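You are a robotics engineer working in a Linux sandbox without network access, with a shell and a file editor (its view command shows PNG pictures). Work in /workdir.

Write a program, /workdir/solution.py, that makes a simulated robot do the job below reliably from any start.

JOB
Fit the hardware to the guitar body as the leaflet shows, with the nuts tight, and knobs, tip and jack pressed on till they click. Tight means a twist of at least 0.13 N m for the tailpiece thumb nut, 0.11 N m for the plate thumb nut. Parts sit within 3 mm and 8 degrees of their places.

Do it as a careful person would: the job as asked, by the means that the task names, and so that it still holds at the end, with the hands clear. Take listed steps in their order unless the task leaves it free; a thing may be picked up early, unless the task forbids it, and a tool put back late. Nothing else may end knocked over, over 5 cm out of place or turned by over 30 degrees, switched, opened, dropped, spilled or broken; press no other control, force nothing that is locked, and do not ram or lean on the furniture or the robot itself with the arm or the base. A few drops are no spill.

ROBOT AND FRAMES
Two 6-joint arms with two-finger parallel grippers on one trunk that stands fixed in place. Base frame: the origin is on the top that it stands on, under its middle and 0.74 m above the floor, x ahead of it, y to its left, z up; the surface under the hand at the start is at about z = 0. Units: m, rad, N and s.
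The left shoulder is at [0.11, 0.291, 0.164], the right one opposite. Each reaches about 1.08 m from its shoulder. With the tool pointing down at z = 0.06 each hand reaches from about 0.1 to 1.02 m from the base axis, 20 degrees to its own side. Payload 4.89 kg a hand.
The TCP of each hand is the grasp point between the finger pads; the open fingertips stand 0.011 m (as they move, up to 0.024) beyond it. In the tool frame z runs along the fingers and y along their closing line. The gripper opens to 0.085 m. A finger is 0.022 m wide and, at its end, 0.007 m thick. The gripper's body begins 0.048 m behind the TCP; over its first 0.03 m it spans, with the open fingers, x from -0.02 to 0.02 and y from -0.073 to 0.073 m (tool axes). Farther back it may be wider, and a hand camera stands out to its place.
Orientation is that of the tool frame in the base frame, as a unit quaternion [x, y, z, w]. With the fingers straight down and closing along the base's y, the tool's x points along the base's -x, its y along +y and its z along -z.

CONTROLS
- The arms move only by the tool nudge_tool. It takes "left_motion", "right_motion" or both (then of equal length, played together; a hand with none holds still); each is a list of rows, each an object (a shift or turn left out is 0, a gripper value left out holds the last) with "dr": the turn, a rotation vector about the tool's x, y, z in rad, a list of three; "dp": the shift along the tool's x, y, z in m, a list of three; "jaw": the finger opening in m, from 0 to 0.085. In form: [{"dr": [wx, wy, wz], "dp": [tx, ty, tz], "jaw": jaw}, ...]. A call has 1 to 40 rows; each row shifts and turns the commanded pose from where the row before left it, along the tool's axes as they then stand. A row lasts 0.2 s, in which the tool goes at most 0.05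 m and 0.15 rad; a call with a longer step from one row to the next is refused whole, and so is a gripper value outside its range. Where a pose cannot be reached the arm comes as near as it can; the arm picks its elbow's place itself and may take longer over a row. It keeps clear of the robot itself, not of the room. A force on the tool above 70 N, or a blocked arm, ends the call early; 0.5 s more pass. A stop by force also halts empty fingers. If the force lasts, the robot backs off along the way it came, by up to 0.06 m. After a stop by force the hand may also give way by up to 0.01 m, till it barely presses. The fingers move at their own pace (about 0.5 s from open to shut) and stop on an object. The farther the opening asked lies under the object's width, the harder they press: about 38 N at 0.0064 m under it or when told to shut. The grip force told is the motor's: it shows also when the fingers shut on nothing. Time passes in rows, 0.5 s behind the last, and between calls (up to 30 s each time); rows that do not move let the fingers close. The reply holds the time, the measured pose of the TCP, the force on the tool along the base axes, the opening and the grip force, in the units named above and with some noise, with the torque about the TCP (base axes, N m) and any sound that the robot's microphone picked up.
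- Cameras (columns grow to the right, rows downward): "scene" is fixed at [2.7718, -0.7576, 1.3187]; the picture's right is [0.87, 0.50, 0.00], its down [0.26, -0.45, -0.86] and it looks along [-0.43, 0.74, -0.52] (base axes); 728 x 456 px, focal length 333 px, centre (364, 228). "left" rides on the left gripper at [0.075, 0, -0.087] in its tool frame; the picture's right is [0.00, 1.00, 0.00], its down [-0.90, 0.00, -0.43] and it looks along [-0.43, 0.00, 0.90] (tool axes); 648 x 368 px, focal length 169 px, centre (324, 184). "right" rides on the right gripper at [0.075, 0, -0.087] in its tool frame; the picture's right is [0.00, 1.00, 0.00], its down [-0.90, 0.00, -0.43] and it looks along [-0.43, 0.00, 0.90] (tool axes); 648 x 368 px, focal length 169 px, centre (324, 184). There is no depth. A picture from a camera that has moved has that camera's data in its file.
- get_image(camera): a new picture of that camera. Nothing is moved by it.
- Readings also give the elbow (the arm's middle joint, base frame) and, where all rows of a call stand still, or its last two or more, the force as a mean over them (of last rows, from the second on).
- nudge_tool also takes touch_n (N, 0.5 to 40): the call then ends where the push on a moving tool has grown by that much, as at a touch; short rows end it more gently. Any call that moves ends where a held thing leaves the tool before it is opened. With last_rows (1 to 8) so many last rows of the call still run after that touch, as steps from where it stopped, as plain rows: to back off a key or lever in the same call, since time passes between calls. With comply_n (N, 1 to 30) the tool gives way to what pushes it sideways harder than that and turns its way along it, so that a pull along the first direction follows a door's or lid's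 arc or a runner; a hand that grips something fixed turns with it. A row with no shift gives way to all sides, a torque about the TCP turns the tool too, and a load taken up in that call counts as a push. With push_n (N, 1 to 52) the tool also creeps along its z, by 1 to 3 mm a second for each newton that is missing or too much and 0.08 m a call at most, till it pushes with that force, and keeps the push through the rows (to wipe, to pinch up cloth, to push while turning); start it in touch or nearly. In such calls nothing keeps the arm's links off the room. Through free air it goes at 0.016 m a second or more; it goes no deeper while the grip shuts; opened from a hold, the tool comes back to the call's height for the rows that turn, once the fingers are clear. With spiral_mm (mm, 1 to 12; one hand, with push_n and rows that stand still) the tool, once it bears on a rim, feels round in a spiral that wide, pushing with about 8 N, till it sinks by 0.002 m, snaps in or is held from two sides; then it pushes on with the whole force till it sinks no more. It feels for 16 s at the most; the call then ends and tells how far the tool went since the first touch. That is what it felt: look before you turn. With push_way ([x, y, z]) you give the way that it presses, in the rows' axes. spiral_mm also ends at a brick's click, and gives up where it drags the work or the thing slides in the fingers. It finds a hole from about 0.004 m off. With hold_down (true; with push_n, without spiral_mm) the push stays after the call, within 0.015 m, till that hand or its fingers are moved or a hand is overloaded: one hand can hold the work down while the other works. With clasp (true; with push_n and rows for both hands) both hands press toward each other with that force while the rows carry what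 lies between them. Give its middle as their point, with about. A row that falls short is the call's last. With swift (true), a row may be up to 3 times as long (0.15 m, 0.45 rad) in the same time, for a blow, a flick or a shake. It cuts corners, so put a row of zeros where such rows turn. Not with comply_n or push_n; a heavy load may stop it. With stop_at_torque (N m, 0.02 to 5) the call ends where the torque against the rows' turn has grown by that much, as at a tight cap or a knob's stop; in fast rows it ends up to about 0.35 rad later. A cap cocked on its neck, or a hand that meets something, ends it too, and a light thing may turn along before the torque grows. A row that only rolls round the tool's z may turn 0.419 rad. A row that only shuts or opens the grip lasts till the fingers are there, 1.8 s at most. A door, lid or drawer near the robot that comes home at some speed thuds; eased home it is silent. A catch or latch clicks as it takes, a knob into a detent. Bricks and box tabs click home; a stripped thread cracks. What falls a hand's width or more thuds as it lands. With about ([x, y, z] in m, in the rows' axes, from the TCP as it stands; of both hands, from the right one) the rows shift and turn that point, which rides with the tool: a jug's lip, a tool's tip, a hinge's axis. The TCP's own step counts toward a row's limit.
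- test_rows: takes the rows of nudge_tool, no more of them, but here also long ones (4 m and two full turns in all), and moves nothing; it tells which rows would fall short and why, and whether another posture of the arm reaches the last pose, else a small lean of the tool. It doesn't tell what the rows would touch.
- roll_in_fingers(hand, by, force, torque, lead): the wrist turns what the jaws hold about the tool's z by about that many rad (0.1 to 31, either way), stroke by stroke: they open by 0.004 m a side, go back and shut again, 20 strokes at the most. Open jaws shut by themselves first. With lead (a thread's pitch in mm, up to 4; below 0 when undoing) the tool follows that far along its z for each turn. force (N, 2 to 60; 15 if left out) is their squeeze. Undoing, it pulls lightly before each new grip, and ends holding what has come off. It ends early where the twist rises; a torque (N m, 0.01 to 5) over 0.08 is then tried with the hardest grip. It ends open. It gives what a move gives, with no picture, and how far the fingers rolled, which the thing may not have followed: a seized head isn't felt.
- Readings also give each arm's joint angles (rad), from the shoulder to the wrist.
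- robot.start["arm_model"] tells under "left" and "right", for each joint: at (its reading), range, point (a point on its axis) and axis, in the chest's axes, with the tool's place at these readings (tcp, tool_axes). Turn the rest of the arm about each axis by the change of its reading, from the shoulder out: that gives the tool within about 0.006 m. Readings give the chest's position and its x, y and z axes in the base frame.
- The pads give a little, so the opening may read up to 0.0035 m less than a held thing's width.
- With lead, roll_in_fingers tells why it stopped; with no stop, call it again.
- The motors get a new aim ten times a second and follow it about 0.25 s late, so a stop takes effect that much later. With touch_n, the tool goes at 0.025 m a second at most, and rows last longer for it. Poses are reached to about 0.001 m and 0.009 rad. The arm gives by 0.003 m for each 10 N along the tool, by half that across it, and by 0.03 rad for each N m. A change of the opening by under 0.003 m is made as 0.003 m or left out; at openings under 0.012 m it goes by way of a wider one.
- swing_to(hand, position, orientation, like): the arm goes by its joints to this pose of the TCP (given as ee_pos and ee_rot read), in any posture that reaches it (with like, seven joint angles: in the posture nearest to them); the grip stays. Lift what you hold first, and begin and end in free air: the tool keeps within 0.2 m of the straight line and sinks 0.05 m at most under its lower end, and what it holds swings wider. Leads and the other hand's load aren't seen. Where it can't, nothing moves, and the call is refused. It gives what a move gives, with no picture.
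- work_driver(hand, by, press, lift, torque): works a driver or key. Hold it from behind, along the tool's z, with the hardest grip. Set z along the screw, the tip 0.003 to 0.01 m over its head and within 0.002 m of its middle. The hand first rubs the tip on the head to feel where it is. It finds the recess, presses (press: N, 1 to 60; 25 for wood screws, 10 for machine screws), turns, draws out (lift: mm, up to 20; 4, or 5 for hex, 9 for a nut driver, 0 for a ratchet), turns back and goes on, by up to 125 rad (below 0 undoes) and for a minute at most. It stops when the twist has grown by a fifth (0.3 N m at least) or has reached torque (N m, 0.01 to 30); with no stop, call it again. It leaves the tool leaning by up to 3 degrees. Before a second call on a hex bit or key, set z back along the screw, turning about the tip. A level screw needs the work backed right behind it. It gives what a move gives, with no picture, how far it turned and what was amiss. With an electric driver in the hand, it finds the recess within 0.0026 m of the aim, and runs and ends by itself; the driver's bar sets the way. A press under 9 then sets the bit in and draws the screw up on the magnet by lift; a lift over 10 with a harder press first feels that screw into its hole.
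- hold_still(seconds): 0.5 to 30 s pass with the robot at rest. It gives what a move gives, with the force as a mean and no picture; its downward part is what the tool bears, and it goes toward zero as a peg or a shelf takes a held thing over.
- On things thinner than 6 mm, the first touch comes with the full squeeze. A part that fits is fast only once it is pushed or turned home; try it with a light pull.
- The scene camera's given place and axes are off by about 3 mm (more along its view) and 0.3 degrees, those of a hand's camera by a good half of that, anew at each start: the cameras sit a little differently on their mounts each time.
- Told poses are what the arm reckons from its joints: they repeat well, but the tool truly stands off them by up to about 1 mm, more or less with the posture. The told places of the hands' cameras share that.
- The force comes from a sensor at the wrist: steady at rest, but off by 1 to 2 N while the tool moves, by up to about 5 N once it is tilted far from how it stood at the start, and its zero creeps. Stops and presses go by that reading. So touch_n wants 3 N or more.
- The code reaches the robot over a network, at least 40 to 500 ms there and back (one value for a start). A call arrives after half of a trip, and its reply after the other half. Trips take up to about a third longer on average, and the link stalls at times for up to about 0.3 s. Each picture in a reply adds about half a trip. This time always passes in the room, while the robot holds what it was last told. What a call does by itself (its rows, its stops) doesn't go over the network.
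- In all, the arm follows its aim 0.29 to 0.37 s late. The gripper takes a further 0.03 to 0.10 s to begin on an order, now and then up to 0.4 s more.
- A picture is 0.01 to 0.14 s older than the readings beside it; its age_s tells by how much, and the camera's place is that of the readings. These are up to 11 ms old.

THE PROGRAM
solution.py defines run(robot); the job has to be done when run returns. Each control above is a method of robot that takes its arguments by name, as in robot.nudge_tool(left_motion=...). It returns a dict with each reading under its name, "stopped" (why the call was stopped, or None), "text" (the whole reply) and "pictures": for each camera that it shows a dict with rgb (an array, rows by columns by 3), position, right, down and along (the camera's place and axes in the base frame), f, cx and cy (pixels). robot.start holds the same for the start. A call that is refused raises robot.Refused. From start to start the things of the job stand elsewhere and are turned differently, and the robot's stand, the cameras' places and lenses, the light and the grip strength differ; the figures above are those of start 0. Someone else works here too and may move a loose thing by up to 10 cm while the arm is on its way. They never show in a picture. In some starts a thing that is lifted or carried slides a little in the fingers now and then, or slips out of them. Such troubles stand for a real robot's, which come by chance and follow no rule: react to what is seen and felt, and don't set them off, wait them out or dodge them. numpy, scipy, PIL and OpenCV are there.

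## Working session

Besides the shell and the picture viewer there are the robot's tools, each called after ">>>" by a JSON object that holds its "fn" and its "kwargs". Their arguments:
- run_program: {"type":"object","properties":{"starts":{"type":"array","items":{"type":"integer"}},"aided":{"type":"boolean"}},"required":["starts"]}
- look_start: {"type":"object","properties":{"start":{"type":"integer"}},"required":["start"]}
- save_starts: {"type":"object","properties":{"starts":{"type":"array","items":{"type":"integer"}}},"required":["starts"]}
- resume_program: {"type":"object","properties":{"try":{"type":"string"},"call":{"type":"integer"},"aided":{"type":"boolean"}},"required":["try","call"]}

Start 0 reads:
time: 0.0
left_ee_pos: [0.3882, 0.4041, 0.3549]
left_ee_rot: [0.0, 1.0, 0.0, 0.0]
left_contact_force: [0.1, 0.0, 0.1]
left_torque: [-0.01, 0.02, 0.0]
left_width: 0.0853
left_grip_force: 0.2
left_joint angles: [-0.372, -0.459, 0.0, 1.897, 1.438, 1.569, -0.374]
left_elbow: [-0.1131, 0.3451, 0.545]
right_ee_pos: [0.3862, 0.0404, 0.3339]
right_ee_rot: [0.0, 1.0, 0.0, 0.0]
right_contact_force: [-0.1, 0.1, -0.4]
right_torque: [-0.01, -0.01, 0.0]
right_width: 0.0853
right_grip_force: 0.2
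right_joint angles: [0.714, 0.133, 0.0, 1.461, 1.593, 1.571, 0.714]
right_elbow: [0.0981, -0.3779, 0.5848]
chest position: [-0.0, -0.0002, 0.1639]
chest axes: [[1.0, 0.0, 0.0], [0.0, 1.0, 0.0], [0.0, 0.0, 1.0]]
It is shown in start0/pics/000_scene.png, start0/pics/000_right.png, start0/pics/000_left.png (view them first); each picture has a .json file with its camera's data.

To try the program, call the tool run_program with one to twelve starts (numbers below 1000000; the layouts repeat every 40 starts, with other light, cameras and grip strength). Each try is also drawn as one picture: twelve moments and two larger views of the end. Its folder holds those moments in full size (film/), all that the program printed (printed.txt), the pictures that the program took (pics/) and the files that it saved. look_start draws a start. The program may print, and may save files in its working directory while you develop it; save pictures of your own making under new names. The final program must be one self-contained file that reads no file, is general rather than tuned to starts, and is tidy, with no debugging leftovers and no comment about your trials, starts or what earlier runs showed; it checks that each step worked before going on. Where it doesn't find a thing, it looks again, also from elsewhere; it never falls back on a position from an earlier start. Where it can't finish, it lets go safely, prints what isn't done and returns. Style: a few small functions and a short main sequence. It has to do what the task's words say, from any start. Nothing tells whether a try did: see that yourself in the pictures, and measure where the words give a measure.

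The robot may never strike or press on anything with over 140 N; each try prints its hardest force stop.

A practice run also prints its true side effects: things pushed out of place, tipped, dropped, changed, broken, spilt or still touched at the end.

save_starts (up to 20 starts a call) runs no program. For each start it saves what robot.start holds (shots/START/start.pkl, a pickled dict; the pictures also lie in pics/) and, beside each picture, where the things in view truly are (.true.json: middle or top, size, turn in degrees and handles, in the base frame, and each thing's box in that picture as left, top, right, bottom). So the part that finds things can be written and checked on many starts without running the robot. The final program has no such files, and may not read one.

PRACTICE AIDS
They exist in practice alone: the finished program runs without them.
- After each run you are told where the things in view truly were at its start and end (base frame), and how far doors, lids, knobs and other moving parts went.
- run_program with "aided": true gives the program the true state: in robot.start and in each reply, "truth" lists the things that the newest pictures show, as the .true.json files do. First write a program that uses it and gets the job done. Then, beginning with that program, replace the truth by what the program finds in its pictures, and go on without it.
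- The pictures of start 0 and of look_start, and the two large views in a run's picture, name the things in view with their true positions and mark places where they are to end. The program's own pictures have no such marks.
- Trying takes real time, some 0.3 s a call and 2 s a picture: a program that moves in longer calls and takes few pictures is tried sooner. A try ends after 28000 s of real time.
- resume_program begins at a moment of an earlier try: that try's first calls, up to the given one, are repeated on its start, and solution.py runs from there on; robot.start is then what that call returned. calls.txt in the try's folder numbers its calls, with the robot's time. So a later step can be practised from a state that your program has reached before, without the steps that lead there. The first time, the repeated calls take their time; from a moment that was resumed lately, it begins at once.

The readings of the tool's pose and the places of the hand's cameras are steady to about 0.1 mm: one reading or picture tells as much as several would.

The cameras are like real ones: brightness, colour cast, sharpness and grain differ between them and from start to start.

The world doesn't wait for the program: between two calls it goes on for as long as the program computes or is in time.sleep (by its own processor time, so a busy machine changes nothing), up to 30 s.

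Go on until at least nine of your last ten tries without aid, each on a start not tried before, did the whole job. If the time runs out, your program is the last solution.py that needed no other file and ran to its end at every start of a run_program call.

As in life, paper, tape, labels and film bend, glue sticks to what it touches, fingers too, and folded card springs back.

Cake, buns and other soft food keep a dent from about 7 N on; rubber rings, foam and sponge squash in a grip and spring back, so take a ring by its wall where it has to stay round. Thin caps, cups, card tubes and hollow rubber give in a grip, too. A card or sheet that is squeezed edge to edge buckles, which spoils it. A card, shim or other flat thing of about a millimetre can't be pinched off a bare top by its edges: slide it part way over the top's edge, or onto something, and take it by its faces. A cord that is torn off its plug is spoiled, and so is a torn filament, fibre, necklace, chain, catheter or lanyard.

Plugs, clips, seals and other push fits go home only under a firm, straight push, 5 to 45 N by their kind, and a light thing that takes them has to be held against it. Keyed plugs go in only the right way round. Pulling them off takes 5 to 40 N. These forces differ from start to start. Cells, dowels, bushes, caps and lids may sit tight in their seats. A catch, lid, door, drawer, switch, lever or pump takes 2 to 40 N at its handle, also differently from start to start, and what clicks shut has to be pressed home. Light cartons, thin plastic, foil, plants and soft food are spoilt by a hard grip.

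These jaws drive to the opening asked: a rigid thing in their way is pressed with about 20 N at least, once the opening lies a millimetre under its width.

```bash
cd /workdir; ls -laR . | head -50; for f in start0/pics/*.json; do echo $f; cat $f; echo; done; nproc; free -g; python3 -c "import cv2, scipy, numpy; print(cv2.__version__, scipy.__version__, numpy.__version__)"
```

```text
.:
total 16
drwxr-xr-x  4 agent agent 4096 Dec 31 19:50 .
drwxr-xr-x 22 root  root  4096 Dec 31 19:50 ..
drwxr-xr-x  2 agent agent 4096 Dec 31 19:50 pics
drwxr-xr-x  3 agent agent 4096 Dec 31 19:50 start0

./pics:
total 8
drwxr-xr-x 2 agent agent 4096 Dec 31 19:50 .
drwxr-xr-x 4 agent agent 4096 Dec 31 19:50 ..

./start0:
total 12
drwxr-xr-x 3 agent agent 4096 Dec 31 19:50 .
drwxr-xr-x 4 agent agent 4096 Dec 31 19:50 ..
drwxr-xr-x 2 agent agent 4096 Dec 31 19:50 pics

./start0/pics:
total 1440
drwxr-xr-x 2 agent agent   4096 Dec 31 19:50 .
drwxr-xr-x 3 agent agent   4096 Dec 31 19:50 ..
-rw-r--r-- 1 agent agent    193 Jan  1  1970 000_left.json
-rw-r--r-- 1 agent agent 396913 Jan  1  1970 000_left.png
-rw-r--r-- 1 agent agent    195 Jan  1  1970 000_right.json
-rw-r--r-- 1 agent agent 405454 Jan  1  1970 000_right.png
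-rw-r--r-- 1 agent agent    197 Jan  1  1970 000_scene.json
-rw-r--r-- 1 agent agent 649838 Jan  1  1970 000_scene.png
start0/pics/000_left.json
{"position": [0.3123, 0.4034, 0.4421], "right": [0.0012, 1.0, -0.0003], "down": [0.9028, -0.0009, 0.43], "along": [0.43, -0.0008, -0.9028], "f": 168.7, "cx": 324.0, "cy": 184.0, "age_s": 0.042}
start0/pics/000_right.json
{"position": [0.3111, 0.0392, 0.4211], "right": [0.0001, 1.0, 0.0001], "down": [0.9029, -0.0001, 0.4299], "along": [0.4299, 0.0001, -0.9029], "f": 168.7, "cx": 324.0, "cy": 184.0, "age_s": 0.034}
start0/pics/000_scene.json
{"position": [2.7718, -0.7576, 1.3187], "right": [0.867, 0.4983, 0.0], "down": [0.2571, -0.4474, -0.8565], "along": [-0.4268, 0.7426, -0.5161], "f": 333.4, "cx": 364.0, "cy": 228.0, "age_s": 0.089}
2
               total        used        free      shared  buff/cache   available
Mem:               3           0           3           0           0           3
Swap:              0           0           0
4.12.0 1.16.1 2.3.5
```

View /workdir/start0/pics/000_scene.png

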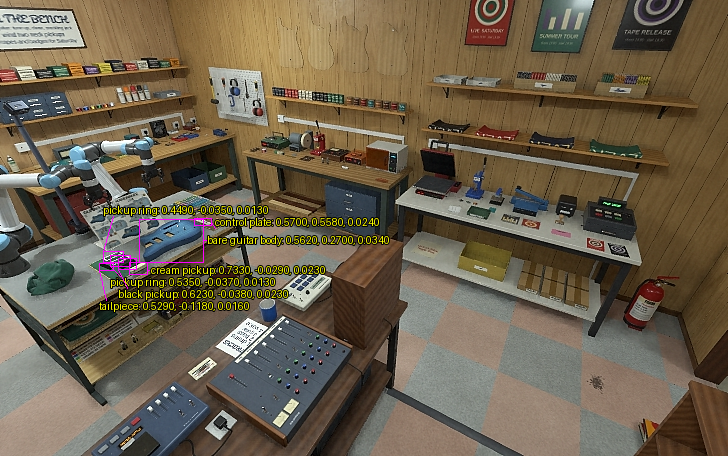

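View /workdir/start0/pics/000_right.png

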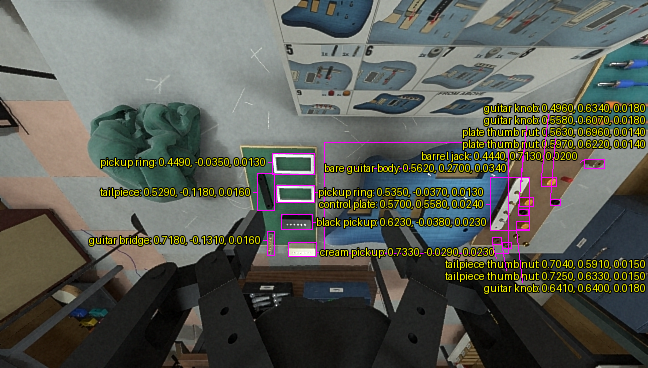

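View /workdir/start0/pics/000_left.png

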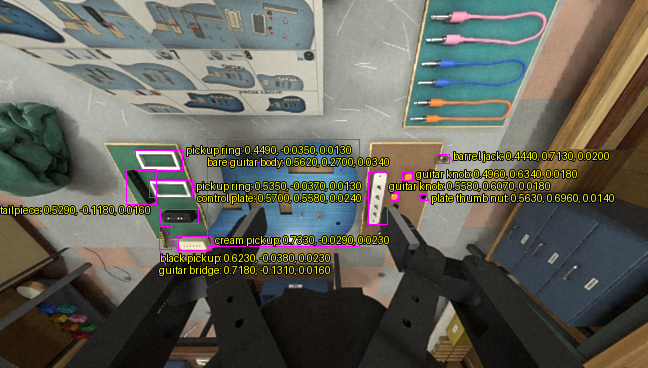

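>>> {"fn": "save_starts", "kwargs": {"starts": [0,1,2,3,4,5,6,7,8,9,10,11,12,13,14,15,16,17,18,19]}}

```text
shots/0: start.pkl, pics/000_scene.true.json, pics/000_right.true.json, pics/000_left.true.json
shots/1: start.pkl, pics/000_scene.true.json, pics/000_right.true.json, pics/000_left.true.json
shots/2: start.pkl, pics/000_scene.true.json, pics/000_right.true.json, pics/000_left.true.json
shots/3: start.pkl, pics/000_scene.true.json, pics/000_right.true.json, pics/000_left.true.json
shots/4: start.pkl, pics/000_scene.true.json, pics/000_right.true.json, pics/000_left.true.json
shots/5: start.pkl, pics/000_scene.true.json, pics/000_right.true.json, pics/000_left.true.json
shots/6: start.pkl, pics/000_scene.true.json, pics/000_right.true.json, pics/000_left.true.json
start 7: the simulator could not run this start; take another
shots/8: start.pkl, pics/000_scene.true.json, pics/000_right.true.json, pics/000_left.true.json
start 9: the simulator could not run this start; take another
shots/10: start.pkl, pics/000_scene.true.json, pics/000_right.true.json, pics/000_left.true.json
shots/11: start.pkl, pics/000_scene.true.json, pics/000_right.true.json, pics/000_left.true.json
shots/12: start.pkl, pics/000_scene.true.json, pics/000_right.true.json, pics/000_left.true.json
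shots/13: start.pkl, pics/000_scene.true.json, pics/000_right.true.json, pics/000_left.true.json
shots/14: start.pkl, pics/000_scene.true.json, pics/000_right.true.json, pics/000_left.true.json
shots/15: start.pkl, pics/000_scene.true.json, pics/000_right.true.json, pics/000_left.true.json
shots/16: start.pkl, pics/000_scene.true.json, pics/000_right.true.json, pics/000_left.true.json
shots/17: start.pkl, pics/000_scene.true.json, pics/000_right.true.json, pics/000_left.true.json
shots/18: start.pkl, pics/000_scene.true.json, pics/000_right.true.json, pics/000_left.true.json
shots/19: start.pkl, pics/000_scene.true.json, pics/000_right.true.json, pics/000_left.true.json
```

>>> {"fn": "look_start", "kwargs": {"start": 1}}

```text
time: 0.0
left_ee_pos: [0.2679, 0.3912, 0.3023]
left_ee_rot: [-0.001, 1.0, -0.001, 0.001]
left_contact_force: [-0.1, -0.1, -0.1]
left_torque: [0.01, -0.02, 0.0]
left_width: 0.0851
left_grip_force: 0.0
left_joint angles: [-0.559, -0.846, 0.0, 2.162, 1.318, 1.569, -0.557]
left_elbow: [-0.2059, 0.246, 0.446]
right_ee_pos: [0.6531, -0.2813, 0.2712]
right_ee_rot: [-0.001, 1.0, 0.0, 0.0]
right_contact_force: [-0.1, 0.1, 0.0]
right_torque: [-0.01, 0.0, 0.0]
right_width: 0.0851
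right_grip_force: 0.0
right_joint angles: [0.009, 0.255, 0.0, 1.473, 1.728, 1.571, 0.007]
right_elbow: [0.1673, -0.4121, 0.5751]
chest position: [0.0, 0.0, 0.1639]
chest axes: [[1.0, -0.0001, 0.0], [0.0001, 1.0, 0.0], [0.0, 0.0, 1.0]]
pictures: runs/002_start1/pics/000_scene.png, runs/002_start1/pics/000_right.png, runs/002_start1/pics/000_left.png
```

```bash
cd /workdir; cat shots/0/pics/000_right.true.json; echo; cat shots/0/pics/000_left.true.json; echo; cat shots/0/pics/000_scene.true.json; python3 -c "
import pickle
d=pickle.load(open('shots/0/start.pkl','rb'))
for k,v in d.items():
    if k!='pictures': print(k, v)
for k,v in d['pictures'].items(): print(k, {a:(b if a!='rgb' else b.shape) for a,b in v.items()})
"
```

```text
{"time_s": 0.0, "things": [{"name": "bare guitar body", "centre": [0.562, 0.27, 0.034], "size": [0.454, 0.332, 0.069], "yaw": 90.0, "tilt": 0, "foot_top_z": [0.0, 0.069], "box": [324, 142, 508, 253]}, {"name": "cream pickup", "centre": [0.733, -0.029, 0.023], "size": [0.035, 0.086, 0.028], "yaw": 180.0, "tilt": 0, "foot_top_z": [0.009, 0.037], "box": [288, 242, 316, 256]}, {"name": "pickup ring", "centre": [0.535, -0.037, 0.013], "size": [0.05, 0.101, 0.008], "yaw": 179.0, "tilt": 0, "foot_top_z": [0.009, 0.017], "box": [276, 185, 314, 202]}, {"name": "black pickup", "centre": [0.623, -0.038, 0.023], "size": [0.035, 0.086, 0.028], "yaw": 179.0, "tilt": 0, "foot_top_z": [0.009, 0.037], "box": [281, 214, 312, 229]}, {"name": "pickup ring", "centre": [0.449, -0.035, 0.013], "size": [0.05, 0.101, 0.008], "yaw": 179.0, "tilt": 0, "foot_top_z": [0.009, 0.017], "box": [272, 153, 314, 174]}, {"name": "guitar bridge", "centre": [0.718, -0.131, 0.016], "size": [0.014, 0.092, 0.014], "yaw": -102.0, "tilt": 0, "foot_top_z": [0.009, 0.023], "box": [267,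 231, 274, 255]}, {"name": "tailpiece", "centre": [0.529, -0.118, 0.016], "size": [0.018, 0.106, 0.013], "yaw": -84.0, "tilt": 0, "foot_top_z": [0.009, 0.022], "box": [257, 173, 274, 210]}, {"name": "control plate", "centre": [0.57, 0.558, 0.024], "size": [0.174, 0.034, 0.03], "yaw": -180.0, "tilt": 0, "foot_top_z": [0.009, 0.039], "box": [490, 177, 529, 230]}, {"name": "tailpiece thumb nut", "centre": [0.704, 0.591, 0.015], "size": [0.019, 0.019, 0.011], "yaw": 14.0, "tilt": 0, "foot_top_z": [0.009, 0.02], "box": [492, 237, 501, 244]}, {"name": "tailpiece thumb nut", "centre": [0.725, 0.633, 0.015], "size": [0.019, 0.019, 0.011], "yaw": 3.0, "tilt": 0, "foot_top_z": [0.009, 0.02], "box": [502, 242, 511, 248]}, {"name": "barrel jack", "centre": [0.444, 0.713, 0.02], "size": [0.021, 0.021, 0.021], "yaw": 175.0, "tilt": 0, "foot_top_z": [0.009, 0.03], "box": [584, 159, 604, 168]}, {"name": "plate thumb nut", "centre": [0.597, 0.622, 0.014], "size": [0.016, 0.016, 0.01], "yaw": 90.0, "tilt": 0, "foot_top_z": [0.009, 0.019], "box": [518, 209, 528, 215]}, {"name": "plate thumb nut", "centre": [0.563, 0.696, 0.014], "size": [0.016, 0.016, 0.01], "yaw": -145.0, "tilt": 0, "foot_top_z": [0.009, 0.019], "box": [550, 199, 560, 205]}, {"name": "guitar knob", "centre": [0.558, 0.607, 0.018], "size": [0.02, 0.02, 0.017], "yaw": 62.0, "tilt": 0, "foot_top_z": [0.009, 0.026], "box": [519, 197, 533, 206]}, {"name": "guitar knob", "centre": [0.641, 0.64, 0.018], "size": [0.02, 0.02, 0.017], "yaw": 74.0, "tilt": 0, "foot_top_z": [0.009, 0.026], "box": [516, 221, 529, 229]}, {"name": "guitar knob", "centre": [0.496, 0.634, 0.018], "size": [0.02, 0.02, 0.017], "yaw": -9.0, "tilt": 0, "foot_top_z": [0.009, 0.026], "box": [541, 177, 556, 186]}]}
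{"time_s": 0.0, "things": [{"name": "bare guitar body", "centre": [0.562, 0.27, 0.034], "size": [0.454, 0.332, 0.069], "yaw": 90.0, "tilt": 0, "foot_top_z": [0.0, 0.069], "box": [207, 139, 359, 246]}, {"name": "cream pickup", "centre": [0.733, -0.029, 0.023], "size": [0.035, 0.086, 0.028], "yaw": 180.0, "tilt": 0, "foot_top_z": [0.009, 0.037], "box": [178, 236, 211, 250]}, {"name": "pickup ring", "centre": [0.535, -0.037, 0.013], "size": [0.05, 0.101, 0.008], "yaw": 179.0, "tilt": 0, "foot_top_z": [0.009, 0.017], "box": [149, 180, 192, 197]}, {"name": "black pickup", "centre": [0.623, -0.038, 0.023], "size": [0.035, 0.086, 0.028], "yaw": 179.0, "tilt": 0, "foot_top_z": [0.009, 0.037], "box": [160, 209, 198, 223]}, {"name": "pickup ring", "centre": [0.449, -0.035, 0.013], "size": [0.05, 0.101, 0.008], "yaw": 179.0, "tilt": 0, "foot_top_z": [0.009, 0.017], "box": [135, 150, 182, 170]}, {"name": "guitar bridge", "centre": [0.718, -0.131, 0.016], "size": [0.014, 0.092, 0.014], "yaw": -102.0, "tilt": 0, "foot_top_z": [0.009, 0.023], "box": [159, 226, 171, 249]}, {"name": "tailpiece", "centre": [0.529, -0.118, 0.016], "size": [0.018, 0.106, 0.013], "yaw": -84.0, "tilt": 0, "foot_top_z": [0.009, 0.022], "box": [126, 169, 156, 204]}, {"name": "control plate", "centre": [0.57, 0.558, 0.024], "size": [0.174, 0.034, 0.03], "yaw": -180.0, "tilt": 0, "foot_top_z": [0.009, 0.039], "box": [368, 172, 387, 224]}, {"name": "tailpiece thumb nut", "centre": [0.704, 0.591, 0.015], "size": [0.019, 0.019, 0.011], "yaw": 14.0, "tilt": 0, "foot_top_z": [0.009, 0.02]}, {"name": "tailpiece thumb nut", "centre": [0.725, 0.633, 0.015], "size": [0.019, 0.019, 0.011], "yaw": 3.0, "tilt": 0, "foot_top_z": [0.009, 0.02]}, {"name": "barrel jack", "centre": [0.444, 0.713, 0.02], "size": [0.021, 0.021, 0.021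], "yaw": 175.0, "tilt": 0, "foot_top_z": [0.009, 0.03], "box": [437, 154, 449, 163]}, {"name": "plate thumb nut", "centre": [0.597, 0.622, 0.014], "size": [0.016, 0.016, 0.01], "yaw": 90.0, "tilt": 0, "foot_top_z": [0.009, 0.019]}, {"name": "plate thumb nut", "centre": [0.563, 0.696, 0.014], "size": [0.016, 0.016, 0.01], "yaw": -145.0, "tilt": 0, "foot_top_z": [0.009, 0.019], "box": [420, 194, 427, 200]}, {"name": "guitar knob", "centre": [0.558, 0.607, 0.018], "size": [0.02, 0.02, 0.017], "yaw": 62.0, "tilt": 0, "foot_top_z": [0.009, 0.026], "box": [389, 192, 398, 200]}, {"name": "guitar knob", "centre": [0.641, 0.64, 0.018], "size": [0.02, 0.02, 0.017], "yaw": 74.0, "tilt": 0, "foot_top_z": [0.009, 0.026]}, {"name": "guitar knob", "centre": [0.496, 0.634, 0.018], "size": [0.02, 0.02, 0.017], "yaw": -9.0, "tilt": 0, "foot_top_z": [0.009, 0.026], "box": [402, 172, 412, 180]}]}
{"time_s": 0.0, "things": [{"name": "bare guitar body", "centre": [0.562, 0.27, 0.034], "size": [0.454, 0.332, 0.069], "yaw": 90.0, "tilt": 0, "foot_top_z": [0.0, 0.069], "box": [139, 219, 203, 262]}, {"name": "cream pickup", "centre": [0.733, -0.029, 0.023], "size": [0.035, 0.086, 0.028], "yaw": 180.0, "tilt": 0, "foot_top_z": [0.009, 0.037], "box": [129, 262, 147, 274]}, {"name": "pickup ring", "centre": [0.535, -0.037, 0.013], "size": [0.05, 0.101, 0.008], "yaw": 179.0, "tilt": 0, "foot_top_z": [0.009, 0.017], "box": [110, 255, 130, 266]}, {"name": "black pickup", "centre": [0.623, -0.038, 0.023], "size": [0.035, 0.086, 0.028], "yaw": 179.0, "tilt": 0, "foot_top_z": [0.009, 0.037], "box": [118, 258, 136, 269]}, {"name": "pickup ring", "centre": [0.449, -0.035, 0.013], "size": [0.05, 0.101, 0.008], "yaw": 179.0, "tilt": 0, "foot_top_z": [0.009, 0.017], "box": [103, 251, 123, 262]}, {"name": "guitar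 bridge", "centre": [0.718, -0.131, 0.016], "size": [0.014, 0.092, 0.014], "yaw": -102.0, "tilt": 0, "foot_top_z": [0.009, 0.023]}, {"name": "tailpiece", "centre": [0.529, -0.118, 0.016], "size": [0.018, 0.106, 0.013], "yaw": -84.0, "tilt": 0, "foot_top_z": [0.009, 0.022], "box": [99, 263, 113, 270]}, {"name": "control plate", "centre": [0.57, 0.558, 0.024], "size": [0.174, 0.034, 0.03], "yaw": -180.0, "tilt": 0, "foot_top_z": [0.009, 0.039], "box": [194, 218, 211, 225]}, {"name": "tailpiece thumb nut", "centre": [0.704, 0.591, 0.015], "size": [0.019, 0.019, 0.011], "yaw": 14.0, "tilt": 0, "foot_top_z": [0.009, 0.02]}, {"name": "tailpiece thumb nut", "centre": [0.725, 0.633, 0.015], "size": [0.019, 0.019, 0.011], "yaw": 3.0, "tilt": 0, "foot_top_z": [0.009, 0.02]}, {"name": "barrel jack", "centre": [0.444, 0.713, 0.02], "size": [0.021, 0.021, 0.021], "yaw": 175.0, "tilt": 0, "foot_top_z": [0.009, 0.03]}, {"name": "plate thumb nut", "centre": [0.597, 0.622, 0.014], "size": [0.016, 0.016, 0.01], "yaw": 90.0, "tilt": 0, "foot_top_z": [0.009, 0.019]}, {"name": "plate thumb nut", "centre": [0.563, 0.696, 0.014], "size": [0.016, 0.016, 0.01], "yaw": -145.0, "tilt": 0, "foot_top_z": [0.009, 0.019]}, {"name": "guitar knob", "centre": [0.558, 0.607, 0.018], "size": [0.02, 0.02, 0.017], "yaw": 62.0, "tilt": 0, "foot_top_z": [0.009, 0.026]}, {"name": "guitar knob", "centre": [0.641, 0.64, 0.018], "size": [0.02, 0.02, 0.017], "yaw": 74.0, "tilt": 0, "foot_top_z": [0.009, 0.026]}, {"name": "guitar knob", "centre": [0.496, 0.634, 0.018], "size": [0.02, 0.02, 0.017], "yaw": -9.0, "tilt": 0, "foot_top_z": [0.009, 0.026]}]}stopped None
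text time: 0.0
left_ee_pos: [0.3882, 0.4041, 0.3549]
left_ee_rot: [0.0, 1.0, 0.0, 0.0]
left_contact_force: [0.1, 0.0, 0.1]
left_torque: [-0.01, 0.02, 0.0]
left_width: 0.0853
left_grip_force: 0.2
left_joint angles: [-0.372, -0.459, 0.0, 1.897, 1.438, 1.569, -0.374]
left_elbow: [-0.1131, 0.3451, 0.545]
right_ee_pos: [0.3862, 0.0404, 0.3339]
right_ee_rot: [0.0, 1.0, 0.0, 0.0]
right_contact_force: [-0.1, 0.1, -0.4]
right_torque: [-0.01, -0.01, 0.0]
right_width: 0.0853
right_grip_force: 0.2
right_joint angles: [0.714, 0.133, 0.0, 1.461, 1.593, 1.571, 0.714]
right_elbow: [0.0981, -0.3779, 0.5848]
chest position: [-0.0, -0.0002, 0.1639]
chest axes: [[1.0, 0.0, 0.0], [0.0, 1.0, 0.0], [0.0, 0.0, 1.0]]
time 0.0
left_ee_pos [0.3882, 0.4041, 0.3549]
left_ee_rot [0.0, 1.0, 0.0, 0.0]
left_contact_force [0.1, 0.0, 0.1]
left_torque [-0.01, 0.02, 0.0]
left_width 0.0853
left_grip_force 0.2
left_joint angles [-0.372, -0.459, 0.0, 1.897, 1.438, 1.569, -0.374]
left_elbow [-0.1131, 0.3451, 0.545]
right_ee_pos [0.3862, 0.0404, 0.3339]
right_ee_rot [0.0, 1.0, 0.0, 0.0]
right_contact_force [-0.1, 0.1, -0.4]
right_torque [-0.01, -0.01, 0.0]
right_width 0.0853
right_grip_force 0.2
right_joint angles [0.714, 0.133, 0.0, 1.461, 1.593, 1.571, 0.714]
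right_elbow [0.0981, -0.3779, 0.5848]
chest position [-0.0, -0.0002, 0.1639]
chest axes [[1.0, 0.0, 0.0], [0.0, 1.0, 0.0], [0.0, 0.0, 1.0]]
arm_model {'left': {'at': [-0.37245, -0.45955, 0.00017, 1.89735, 1.4378, 1.56992, -0.3728], 'range': [[-2.96706, 2.96706], [-1.65806, 1.95477], [0.0, 0.0], [0.03491, 2.86234], [-1.15192, 4.76475], [-2.96706, 2.96706], [-3.05433, 3.05433]], 'point': [[0.06, 0.42, 0.0], [0.1102, 0.2915, 0.0], [0.1102, 0.2915, 0.0], [-0.113, 0.3449, 0.381], [0.2489, 0.4863, 0.4329], [0.2951, 0.368, 0.4329], [0.3883, 0.4043, 0.3329]], 'axis': [[0.0, 0.0, -1.0], [-0.3638, 0.9315, 0.0], [0.0, 0.0, 0.0], [-0.3638, 0.9315, 0.0], [0.3638, -0.9315, 0.0], [0.9315, 0.3638, 0.0], [-0.0003, 0.0008, 1.0]], 'slides': [False, False, False, False, False, False, False], 'tcp': [0.3883, 0.4042, 0.1909], 'tool_axes': [[-1.0, 0.0004, -0.0003], [0.0004, 1.0, -0.0008], [0.0003, -0.0008, -1.0]]}, 'right': {'at': [0.71436, 0.13247, 0.0, 1.46171, 1.59436, 1.5708, 0.71401], 'range': [[-2.96706, 2.96706], [-1.65806, 1.95477], [0.0, 0.0], [0.03491, 2.86234], [-1.15192, 4.76475], [-2.96706, 2.96706], [-3.05433, 3.05433]], 'point': [[0.06, -0.42, 0.0], [-0.0304, -0.3157, 0.0], [-0.0304, -0.3157, 0.0], [0.0978, -0.3779, 0.4213], [0.3939, -0.1212, 0.4122], [0.3107, -0.0253, 0.4122], [0.3863, 0.0403, 0.3122]], 'axis': [[0.0, 0.0, 1.0], [-0.6551, 0.7555, 0.0], [0.0, 0.0, 0.0], [-0.6551, 0.7555, 0.0], [0.6551, -0.7555, 0.0], [-0.7555, -0.6551, -0.0002], [0.0002, 0.0, -1.0]], 'slides': [False, False, False, False, False, False, False], 'tcp': [0.3863, 0.0403, 0.1701], 'tool_axes': [[-1.0, -0.0003, -0.0002], [-0.0003, 1.0, 0.0], [0.0002, 0.0, -1.0]]}}
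scene {'position': array([ 2.7718, -0.7576,  1.3187]), 'right': array([0.867 , 0.4983, 0.    ]), 'down': array([ 0.2571, -0.4474, -0.8565]), 'along': array([-0.4268,  0.7426, -0.5161]), 'f': 333.4, 'cx': 364.0, 'cy': 228.0, 'age_s': 0.089, 'rgb': (456, 728, 3)}
right {'position': array([0.3111, 0.0392, 0.4211]), 'right': array([1.e-04, 1.e+00, 1.e-04]), 'down': array([ 9.029e-01, -1.000e-04,  4.299e-01]), 'along': array([ 4.299e-01,  1.000e-04, -9.029e-01]), 'f': 168.7, 'cx': 324.0, 'cy': 184.0, 'age_s': 0.034, 'rgb': (368, 648, 3)}
left {'position': array([0.3123, 0.4034, 0.4421]), 'right': array([ 1.2e-03,  1.0e+00, -3.0e-04]), 'down': array([ 9.028e-01, -9.000e-04,  4.300e-01]), 'along': array([ 4.300e-01, -8.000e-04, -9.028e-01]), 'f': 168.7, 'cx': 324.0, 'cy': 184.0, 'age_s': 0.042, 'rgb': (368, 648, 3)}
```

View /workdir/runs/002_start1/pics/000_left.png

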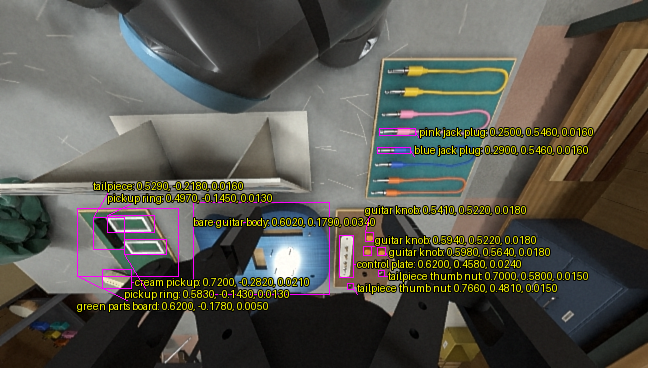

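View /workdir/runs/002_start1/pics/000_right.png

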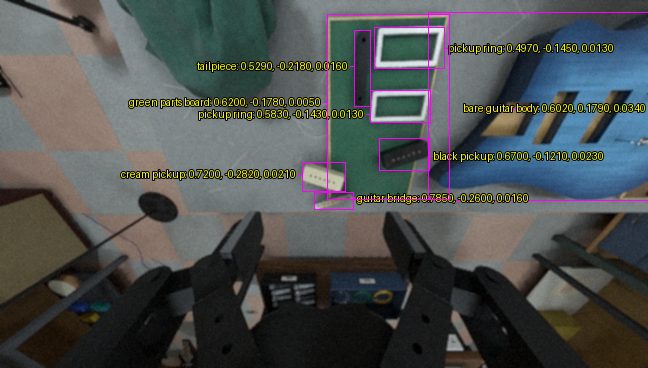

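>>> {"fn": "save_starts", "kwargs": {"starts": [20,21,22,23,24,25,26,27,28,29,30,31,32,33,34,35,36,37,38,39]}}

```text
start 20: the simulator could not run this start; take another
shots/21: start.pkl, pics/000_scene.true.json, pics/000_right.true.json, pics/000_left.true.json
shots/22: start.pkl, pics/000_scene.true.json, pics/000_right.true.json, pics/000_left.true.json
shots/23: start.pkl, pics/000_scene.true.json, pics/000_right.true.json, pics/000_left.true.json
shots/24: start.pkl, pics/000_scene.true.json, pics/000_right.true.json, pics/000_left.true.json
shots/25: start.pkl, pics/000_scene.true.json, pics/000_right.true.json, pics/000_left.true.json
shots/26: start.pkl, pics/000_scene.true.json, pics/000_right.true.json, pics/000_left.true.json
shots/27: start.pkl, pics/000_scene.true.json, pics/000_right.true.json, pics/000_left.true.json
shots/28: start.pkl, pics/000_scene.true.json, pics/000_right.true.json, pics/000_left.true.json
shots/29: start.pkl, pics/000_scene.true.json, pics/000_right.true.json, pics/000_left.true.json
shots/30: start.pkl, pics/000_scene.true.json, pics/000_right.true.json, pics/000_left.true.json
shots/31: start.pkl, pics/000_scene.true.json, pics/000_right.true.json, pics/000_left.true.json
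shots/32: start.pkl, pics/000_scene.true.json, pics/000_right.true.json, pics/000_left.true.json
shots/33: start.pkl, pics/000_scene.true.json, pics/000_right.true.json, pics/000_left.true.json
shots/34: start.pkl, pics/000_scene.true.json, pics/000_right.true.json, pics/000_left.true.json
shots/35: start.pkl, pics/000_scene.true.json, pics/000_right.true.json, pics/000_left.true.json
shots/36: start.pkl, pics/000_scene.true.json, pics/000_right.true.json, pics/000_left.true.json
shots/37: start.pkl, pics/000_scene.true.json, pics/000_right.true.json, pics/000_left.true.json
shots/38: start.pkl, pics/000_scene.true.json, pics/000_right.true.json, pics/000_left.true.json
shots/39: start.pkl, pics/000_scene.true.json, pics/000_right.true.json, pics/000_left.true.json
```

```bash
cd /workdir; mkdir -p dev; cat > dev/summ.py <<'E'
import json,glob,pickle,os
for s in sorted(int(x) for x in os.listdir('shots')):
    try: d=pickle.load(open(f'shots/{s}/start.pkl','rb'))
    except Exception as e: print(s,'none'); continue
    th={}
    for f in glob.glob(f'shots/{s}/pics/*.true.json'):
        for t in json.load(open(f))['things']:
            th[(t['name'],tuple(t['centre']))]=t
    print('== start',s,d['left_ee_pos'],d['right_ee_pos'],d['chest position'], d['pictures']['scene']['position'], d['pictures']['left']['f'])
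    for k in sorted(th):
        t=th[k]; print('   ',t['name'],t['centre'],t['size'],t['yaw'],t['tilt'], {a:b for a,b in t.items() if a not in('name','centre','size','yaw','tilt','box','foot_top_z')} or '')
E
python3 dev/summ.py > dev/summ.txt; head -150 dev/summ.txt
```

```text
== start 0 [0.3882, 0.4041, 0.3549] [0.3862, 0.0404, 0.3339] [-0.0, -0.0002, 0.1639] [ 2.7718 -0.7576  1.3187] 168.7
    bare guitar body [0.562, 0.27, 0.034] [0.454, 0.332, 0.069] 90.0 0 
    barrel jack [0.444, 0.713, 0.02] [0.021, 0.021, 0.021] 175.0 0 
    black pickup [0.623, -0.038, 0.023] [0.035, 0.086, 0.028] 179.0 0 
    control plate [0.57, 0.558, 0.024] [0.174, 0.034, 0.03] -180.0 0 
    cream pickup [0.733, -0.029, 0.023] [0.035, 0.086, 0.028] 180.0 0 
    guitar bridge [0.718, -0.131, 0.016] [0.014, 0.092, 0.014] -102.0 0 
    guitar knob [0.496, 0.634, 0.018] [0.02, 0.02, 0.017] -9.0 0 
    guitar knob [0.558, 0.607, 0.018] [0.02, 0.02, 0.017] 62.0 0 
    guitar knob [0.641, 0.64, 0.018] [0.02, 0.02, 0.017] 74.0 0 
    pickup ring [0.449, -0.035, 0.013] [0.05, 0.101, 0.008] 179.0 0 
    pickup ring [0.535, -0.037, 0.013] [0.05, 0.101, 0.008] 179.0 0 
    plate thumb nut [0.563, 0.696, 0.014] [0.016, 0.016, 0.01] -145.0 0 
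    plate thumb nut [0.597, 0.622, 0.014] [0.016, 0.016, 0.01] 90.0 0 
    tailpiece [0.529, -0.118, 0.016] [0.018, 0.106, 0.013] -84.0 0 
    tailpiece thumb nut [0.704, 0.591, 0.015] [0.019, 0.019, 0.011] 14.0 0 
    tailpiece thumb nut [0.725, 0.633, 0.015] [0.019, 0.019, 0.011] 3.0 0 
== start 1 [0.2679, 0.3912, 0.3023] [0.6531, -0.2813, 0.2712] [0.0, 0.0, 0.1639] [ 3.3751 -0.7925  0.9381] 168.7
    bare guitar body [0.602, 0.179, 0.034] [0.454, 0.332, 0.069] 91.0 0 
    black pickup [0.67, -0.121, 0.023] [0.035, 0.086, 0.028] 20.0 0 
    blue jack plug [0.29, 0.546, 0.016] [0.014, 0.014, 0.072] 1.0 90 
    control plate [0.62, 0.458, 0.024] [0.174, 0.034, 0.03] 180.0 0 
    cream pickup [0.72, -0.282, 0.021] [0.035, 0.086, 0.028] 166.0 10 
    green parts board [0.62, -0.178, 0.005] [0.19, 0.33, 0.009] 91.0 0 
    guitar bridge [0.785, -0.26, 0.016] [0.014, 0.092, 0.014] 19.0 0 
    guitar knob [0.541, 0.522, 0.018] [0.02, 0.02, 0.017] 90.0 0 
    guitar knob [0.594, 0.522, 0.018] [0.02, 0.02, 0.017] 90.0 0 
    guitar knob [0.598, 0.564, 0.018] [0.02, 0.02, 0.017] -168.0 0 
    pickup ring [0.497, -0.145, 0.013] [0.05, 0.101, 0.008] -179.0 0 
    pickup ring [0.583, -0.143, 0.013] [0.05, 0.101, 0.008] -179.0 0 
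    pink jack plug [0.25, 0.546, 0.016] [0.014, 0.014, 0.072] 178.0 90 
    tailpiece [0.529, -0.218, 0.016] [0.018, 0.106, 0.013] 91.0 0 
    tailpiece thumb nut [0.7, 0.58, 0.015] [0.019, 0.019, 0.011] 90.0 0 
    tailpiece thumb nut [0.766, 0.481, 0.015] [0.019, 0.019, 0.011] 28.0 0 
== start 2 [0.3293, 0.4548, 0.2683] [0.3843, 0.053, 0.293] [0.0, 0.0, 0.164] [ 2.1697 -0.9286  1.4254] 168.7
    bare guitar body [0.557, 0.274, 0.034] [0.454, 0.332, 0.069] 91.0 0 
    barrel jack [0.453, 0.706, 0.02] [0.021, 0.021, 0.021] 91.0 0 
    black pickup [0.622, -0.039, 0.023] [0.035, 0.086, 0.028] 180.0 0 
    bridge collar [0.577, 0.616, 0.013] [0.015, 0.015, 0.008] 80.0 0 
    bridge collar [0.683, 0.703, 0.013] [0.015, 0.015, 0.008] -77.0 0 
    control plate [0.57, 0.558, 0.024] [0.174, 0.034, 0.03] 180.0 0 
    cream pickup [0.74, -0.018, 0.022] [0.035, 0.086, 0.028] 158.0 17 
    guitar bridge [0.634, -0.179, 0.014] [0.014, 0.092, 0.014] 64.0 16 
    guitar knob [0.633, 0.611, 0.018] [0.02, 0.02, 0.017] 3.0 0 
    pickup ring [0.423, -0.045, 0.013] [0.05, 0.101, 0.008] -70.0 0 
    pickup ring [0.534, -0.039, 0.013] [0.05, 0.101, 0.008] -180.0 0 
    plate thumb nut [0.614, 0.649, 0.014] [0.016, 0.016, 0.01] 99.0 0 
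    plate thumb nut [0.694, 0.568, 0.014] [0.016, 0.016, 0.01] 155.0 0 
    tailpiece [0.519, -0.165, 0.016] [0.018, 0.106, 0.013] -101.0 0 
    tailpiece thumb nut [0.667, 0.666, 0.015] [0.019, 0.019, 0.011] 70.0 0 
    tailpiece thumb nut [0.717, 0.627, 0.015] [0.019, 0.019, 0.011] 168.0 0 
== start 3 [0.4101, 0.5554, 0.3298] [0.6534, -0.282, 0.2719] [-0.0002, -0.0001, 0.1639] [ 2.276  -0.8888  1.6082] 168.7
    bare guitar body [0.618, 0.225, 0.034] [0.454, 0.332, 0.069] 91.0 0 
    barrel jack [0.773, 0.489, 0.02] [0.021, 0.021, 0.021] 54.0 0 
    black pickup [0.672, -0.107, 0.023] [0.035, 0.086, 0.028] -111.0 0 
    control plate [0.62, 0.508, 0.024] [0.174, 0.034, 0.03] 180.0 0 
    cream pickup [0.781, -0.108, 0.023] [0.035, 0.086, 0.028] -104.0 0 Traceback (most recent call last):
  File "/workdir/dev/summ.py", line 11, in <module>
    t=th[k]; print('   ',t['name'],t['centre'],t['size'],t['yaw'],t['tilt'], {a:b for a,b in t.items() if a not in('name','centre','size','yaw','tilt','box','foot_top_z')} or '')
                                               ~^^^^^^^^
KeyError: 'size'
```

```bash
cd /workdir; cat > dev/summ.py <<'E'
import json,glob,pickle,os
for s in sorted(int(x) for x in os.listdir('shots')):
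    try: d=pickle.load(open(f'shots/{s}/start.pkl','rb'))
    except Exception as e: print(s,'none'); continue
    th={}
    for f in glob.glob(f'shots/{s}/pics/*.true.json'):
        for t in json.load(open(f))['things']:
            th[(t['name'],tuple(t.get('centre',t.get('top',[0]))))]=t
    print('== start',s,d['left_ee_pos'],d['right_ee_pos'],d['chest position'], d['pictures']['scene']['position'], d['pictures']['left']['f'])
    for k in sorted(th):
        t=th[k]; print('   ',t['name'],t.get('centre'),t.get('size'),t.get('yaw'),t.get('tilt'), {a:b for a,b in t.items() if a not in('name','centre','size','yaw','tilt','box','foot_top_z')} or '')
E
python3 dev/summ.py > dev/summ.txt; grep -E "^==|body" dev/summ.txt; awk '/^    /{sub(/ *\[.*/,""); sub(/ None.*/,""); print}' dev/summ.txt | sort | uniq -c
```

```text
== start 0 [0.3882, 0.4041, 0.3549] [0.3862, 0.0404, 0.3339] [-0.0, -0.0002, 0.1639] [ 2.7718 -0.7576  1.3187] 168.7
    bare guitar body [0.562, 0.27, 0.034] [0.454, 0.332, 0.069] 90.0 0 
== start 1 [0.2679, 0.3912, 0.3023] [0.6531, -0.2813, 0.2712] [0.0, 0.0, 0.1639] [ 3.3751 -0.7925  0.9381] 168.7
    bare guitar body [0.602, 0.179, 0.034] [0.454, 0.332, 0.069] 91.0 0 
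== start 2 [0.3293, 0.4548, 0.2683] [0.3843, 0.053, 0.293] [0.0, 0.0, 0.164] [ 2.1697 -0.9286  1.4254] 168.7
    bare guitar body [0.557, 0.274, 0.034] [0.454, 0.332, 0.069] 91.0 0 
== start 3 [0.4101, 0.5554, 0.3298] [0.6534, -0.282, 0.2719] [-0.0002, -0.0001, 0.1639] [ 2.276  -0.8888  1.6082] 168.7
    bare guitar body [0.618, 0.225, 0.034] [0.454, 0.332, 0.069] 91.0 0 
== start 4 [0.412, 0.4995, 0.3148] [0.6531, -0.2819, 0.2718] [0.0, -0.0001, 0.164] [ 3.2087 -0.9478  1.6077] 168.7
    bare guitar body [0.639, 0.228, 0.034] [0.454, 0.332, 0.069] 89.0 0 
== start 5 [0.3807, 0.413, 0.3522] [0.4723, 0.0456, 0.2595] [-0.0, -0.0, 0.164] [ 1.8256 -0.8185  1.5888] 168.7
    bare guitar body [0.568, 0.32, 0.034] [0.454, 0.332, 0.069] 90.0 0 
== start 6 [0.4543, 0.5561, 0.3102] [0.6535, -0.2819, 0.2716] [0.0, -0.0001, 0.1639] [ 2.5436 -1.2191  0.7427] 168.7
    bare guitar body [0.631, 0.218, 0.034] [0.454, 0.332, 0.069] 88.0 0 
== start 8 [0.4255, 0.4406, 0.2888] [0.4717, 0.0515, 0.2717] [0.0001, 0.0001, 0.164] [ 2.9352 -0.9592  0.7737] 168.7
    bare guitar body [0.562, 0.268, 0.034] [0.454, 0.332, 0.069] 90.0 0 
== start 10 [0.4618, 0.4751, 0.3583] [0.6535, -0.2819, 0.2719] [-0.0001, 0.0, 0.164] [ 2.1542 -1.0282  1.4635] 168.7
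    bare guitar body [0.628, 0.227, 0.034] [0.454, 0.332, 0.069] 91.0 0 
== start 11 [0.3581, 0.5363, 0.2961] [0.6531, -0.2821, 0.2715] [-0.0001, -0.0001, 0.164] [ 1.9379 -0.9368  1.5832] 168.7
    bare guitar body [0.602, 0.225, 0.034] [0.454, 0.332, 0.069] 89.0 0 
== start 12 [0.4048, 0.5508, 0.297] [0.6533, -0.2818, 0.2716] [-0.0, -0.0001, 0.164] [ 3.2523 -0.913   0.6772] 168.7
    bare guitar body [0.628, 0.221, 0.034] [0.454, 0.332, 0.069] 93.0 0 
== start 13 [0.459, 0.5305, 0.2795] [0.6533, -0.2817, 0.2716] [0.0001, 0.0001, 0.1639] [ 2.9165 -0.7143  1.5138] 168.7
    bare guitar body [0.627, 0.224, 0.034] [0.454, 0.332, 0.069] 90.0 0 
== start 14 [0.3459, 0.9075, 0.2325] [0.6534, -0.2817, 0.2716] [0.0001, -0.0001, 0.1641] [ 2.6007 -1.1013  1.0599] 168.7
    bare guitar body [0.609, 0.267, 0.034] [0.454, 0.332, 0.069] 90.0 0 
== start 15 [0.293, 0.8803, 0.3982] [0.4737, 0.0163, 0.2569] [-0.0, -0.0, 0.164] [ 2.6413 -0.8832  1.4029] 168.7
    bare guitar body [0.574, 0.223, 0.034] [0.454, 0.332, 0.069] 89.0 0 
== start 16 [0.317, 0.4627, 0.3448] [0.6531, -0.2819, 0.2718] [0.0, 0.0002, 0.164] [ 2.4266 -1.314   1.5653] 168.7
    bare guitar body [0.622, 0.228, 0.034] [0.454, 0.332, 0.069] 89.0 0 
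== start 17 [0.451, 0.4651, 0.2656] [0.4746, 0.0079, 0.3252] [0.0, -0.0001, 0.164] [ 1.2758 -0.7878  1.5363] 168.7
    bare guitar body [0.579, 0.278, 0.034] [0.454, 0.332, 0.069] 89.0 0 
== start 18 [0.362, 0.4281, 0.2677] [0.386, 0.0383, 0.3171] [-0.0001, -0.0001, 0.1642] [ 1.6541 -1.0348  1.4033] 168.7
    bare guitar body [0.574, 0.222, 0.034] [0.454, 0.332, 0.069] 88.0 0 
== start 19 [0.3245, 0.4574, 0.2563] [0.6533, -0.2819, 0.2718] [0.0, -0.0, 0.164] [ 2.1505 -0.9765  1.5637] 168.7
    bare guitar body [0.623, 0.219, 0.034] [0.454, 0.332, 0.069] 88.0 0 
== start 21 [0.232, 0.311, 0.3541] [0.4685, 0.0735, 0.2778] [0.0, -0.0, 0.1641] [ 2.4772 -1.2492  0.9937] 168.7
    bare guitar body [0.568, 0.17, 0.034] [0.454, 0.332, 0.069] 90.0 0 
== start 22 [0.413, 0.4986, 0.3045] [0.6534, -0.2818, 0.2716] [0.0, 0.0, 0.1641] [ 2.5577 -0.7889  1.6098] 168.7
    bare guitar body [0.62, 0.223, 0.034] [0.454, 0.332, 0.069] 89.0 0 
== start 23 [0.3905, 0.4026, 0.3617] [0.4741, 0.0236, 0.2921] [0.0001, -0.0001, 0.1641] [ 2.8382 -0.6988  1.4594] 168.7
    bare guitar body [0.579, 0.276, 0.034] [0.454, 0.332, 0.069] 90.0 0 
== start 24 [0.4273, 0.4602, 0.3112] [0.6533, -0.2818, 0.272] [0.0001, -0.0002, 0.164] [ 2.431  -1.0066  1.4393] 168.7
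    bare guitar body [0.618, 0.17, 0.034] [0.454, 0.332, 0.069] 90.0 0 
== start 25 [0.3724, 0.5115, 0.2681] [0.6531, -0.2821, 0.2719] [0.0002, -0.0, 0.164] [ 3.1149 -0.8598  0.9615] 168.7
    bare guitar body [0.571, 0.326, 0.034] [0.454, 0.332, 0.069] 92.0 0 
== start 26 [0.3532, 0.5103, 0.3261] [0.4712, 0.0573, 0.2898] [0.0002, -0.0, 0.1641] [ 3.1938 -1.1294  1.2357] 168.7
    bare guitar body [0.555, 0.269, 0.034] [0.454, 0.332, 0.069] 91.0 0 
== start 27 [0.2631, 0.3947, 0.326] [0.473, 0.0392, 0.2809] [-0.0001, -0.0001, 0.164] [ 1.7751 -1.3316  0.611 ] 168.7
    bare guitar body [0.568, 0.22, 0.034] [0.454, 0.332, 0.069] 90.0 0 
== start 28 [0.2174, 0.3214, 0.339] [0.4743, 0.0106, 0.3303] [0.0001, 0.0, 0.1641] [ 2.8202 -0.837   1.4334] 168.7
    bare guitar body [0.597, 0.178, 0.034] [0.454, 0.332, 0.069] 90.0 0 
== start 29 [0.4688, 0.6225, 0.3566] [0.6533, -0.2816, 0.2719] [-0.0, 0.0, 0.1641] [ 2.2114 -0.9065  1.5625] 168.7
    bare guitar body [0.632, 0.217, 0.034] [0.454, 0.332, 0.069] 91.0 0 
== start 30 [0.2611, 0.3965, 0.2903] [0.6535, -0.2819, 0.2721] [-0.0001, -0.0001, 0.1641] [ 2.3136 -1.017   1.5105] 168.7
    bare guitar body [0.607, 0.231, 0.034] [0.454, 0.332, 0.069] 90.0 0 
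== start 31 [0.4384, 0.4915, 0.2662] [0.6534, -0.2818, 0.2719] [0.0001, 0.0, 0.1641] [ 2.1746 -0.9363  1.5811] 168.7
    bare guitar body [0.618, 0.17, 0.034] [0.454, 0.332, 0.069] 90.0 0 
== start 32 [0.3194, 0.4615, 0.3229] [0.6534, -0.2816, 0.272] [0.0002, 0.0001, 0.1638] [ 2.3448 -1.061   1.3551] 168.7
    bare guitar body [0.618, 0.22, 0.034] [0.454, 0.332, 0.069] 90.0 0 
== start 33 [0.272, 0.3887, 0.2928] [0.4743, 0.0212, 0.2561] [-0.0, -0.0, 0.1641] [ 3.0734 -0.8622  1.1411] 168.7
    bare guitar body [0.568, 0.171, 0.034] [0.454, 0.332, 0.069] 93.0 0 
== start 34 [0.1371, 0.7854, 0.3399] [0.6535, -0.2821, 0.2716] [0.0001, 0.0001, 0.1637] [ 2.4771 -1.252   0.8635] 168.7
    bare guitar body [0.553, 0.27, 0.034] [0.454, 0.332, 0.069] 91.0 0 
== start 35 [0.4181, 0.469, 0.3177] [0.6533, -0.2819, 0.2717] [-0.0001, -0.0, 0.1641] [ 2.6535 -0.8363  1.4882] 168.7
    bare guitar body [0.619, 0.269, 0.034] [0.454, 0.332, 0.069] 92.0 0 
== start 36 [0.3594, 0.4312, 0.2985] [0.4729, 0.0427, 0.2952] [-0.0, -0.0001, 0.1641] [ 2.3924 -0.8664  1.4632] 168.7
    bare guitar body [0.587, 0.27, 0.034] [0.454, 0.332, 0.069] 89.0 0 
== start 37 [0.4429, 0.4721, 0.3303] [0.3882, 0.0105, 0.3388] [0.0, -0.0002, 0.1639] [ 2.3797 -0.9125  1.4237] 168.7
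    bare guitar body [0.579, 0.324, 0.034] [0.454, 0.332, 0.069] 90.0 0 
== start 38 [0.4692, 0.4895, 0.3294] [0.6535, -0.2816, 0.2719] [-0.0, -0.0, 0.1641] [ 2.3225 -0.9058  1.5909] 168.7
    bare guitar body [0.617, 0.327, 0.034] [0.454, 0.332, 0.069] 91.0 0 
== start 39 [0.4256, 0.4877, 0.3249] [0.3869, 0.0248, 0.3399] [0.0003, 0.0, 0.164] [ 1.1616 -1.0117  1.0708] 168.7
    bare guitar body [0.569, 0.277, 0.034] [0.454, 0.332, 0.069] 91.0 0 
     37     bare guitar body
     34     barrel jack
     37     black pickup
      3     blue jack plug
      2     blue patch cord
     27     bridge collar
     37     control plate
     37     cream pickup
     10     green band t-shirt
     11     green parts board
     37     guitar bridge
     80     guitar knob
      4     guitar leaflet
      3     orange jack plug
      1     orange patch cord
      1     patch bay
     74     pickup ring
      2     pink jack plug
     48     plate thumb nut
      2     switch tip
     37     tailpiece
     65     tailpiece thumb nut
      1     teal lead board
      2     yellow patch cord
```

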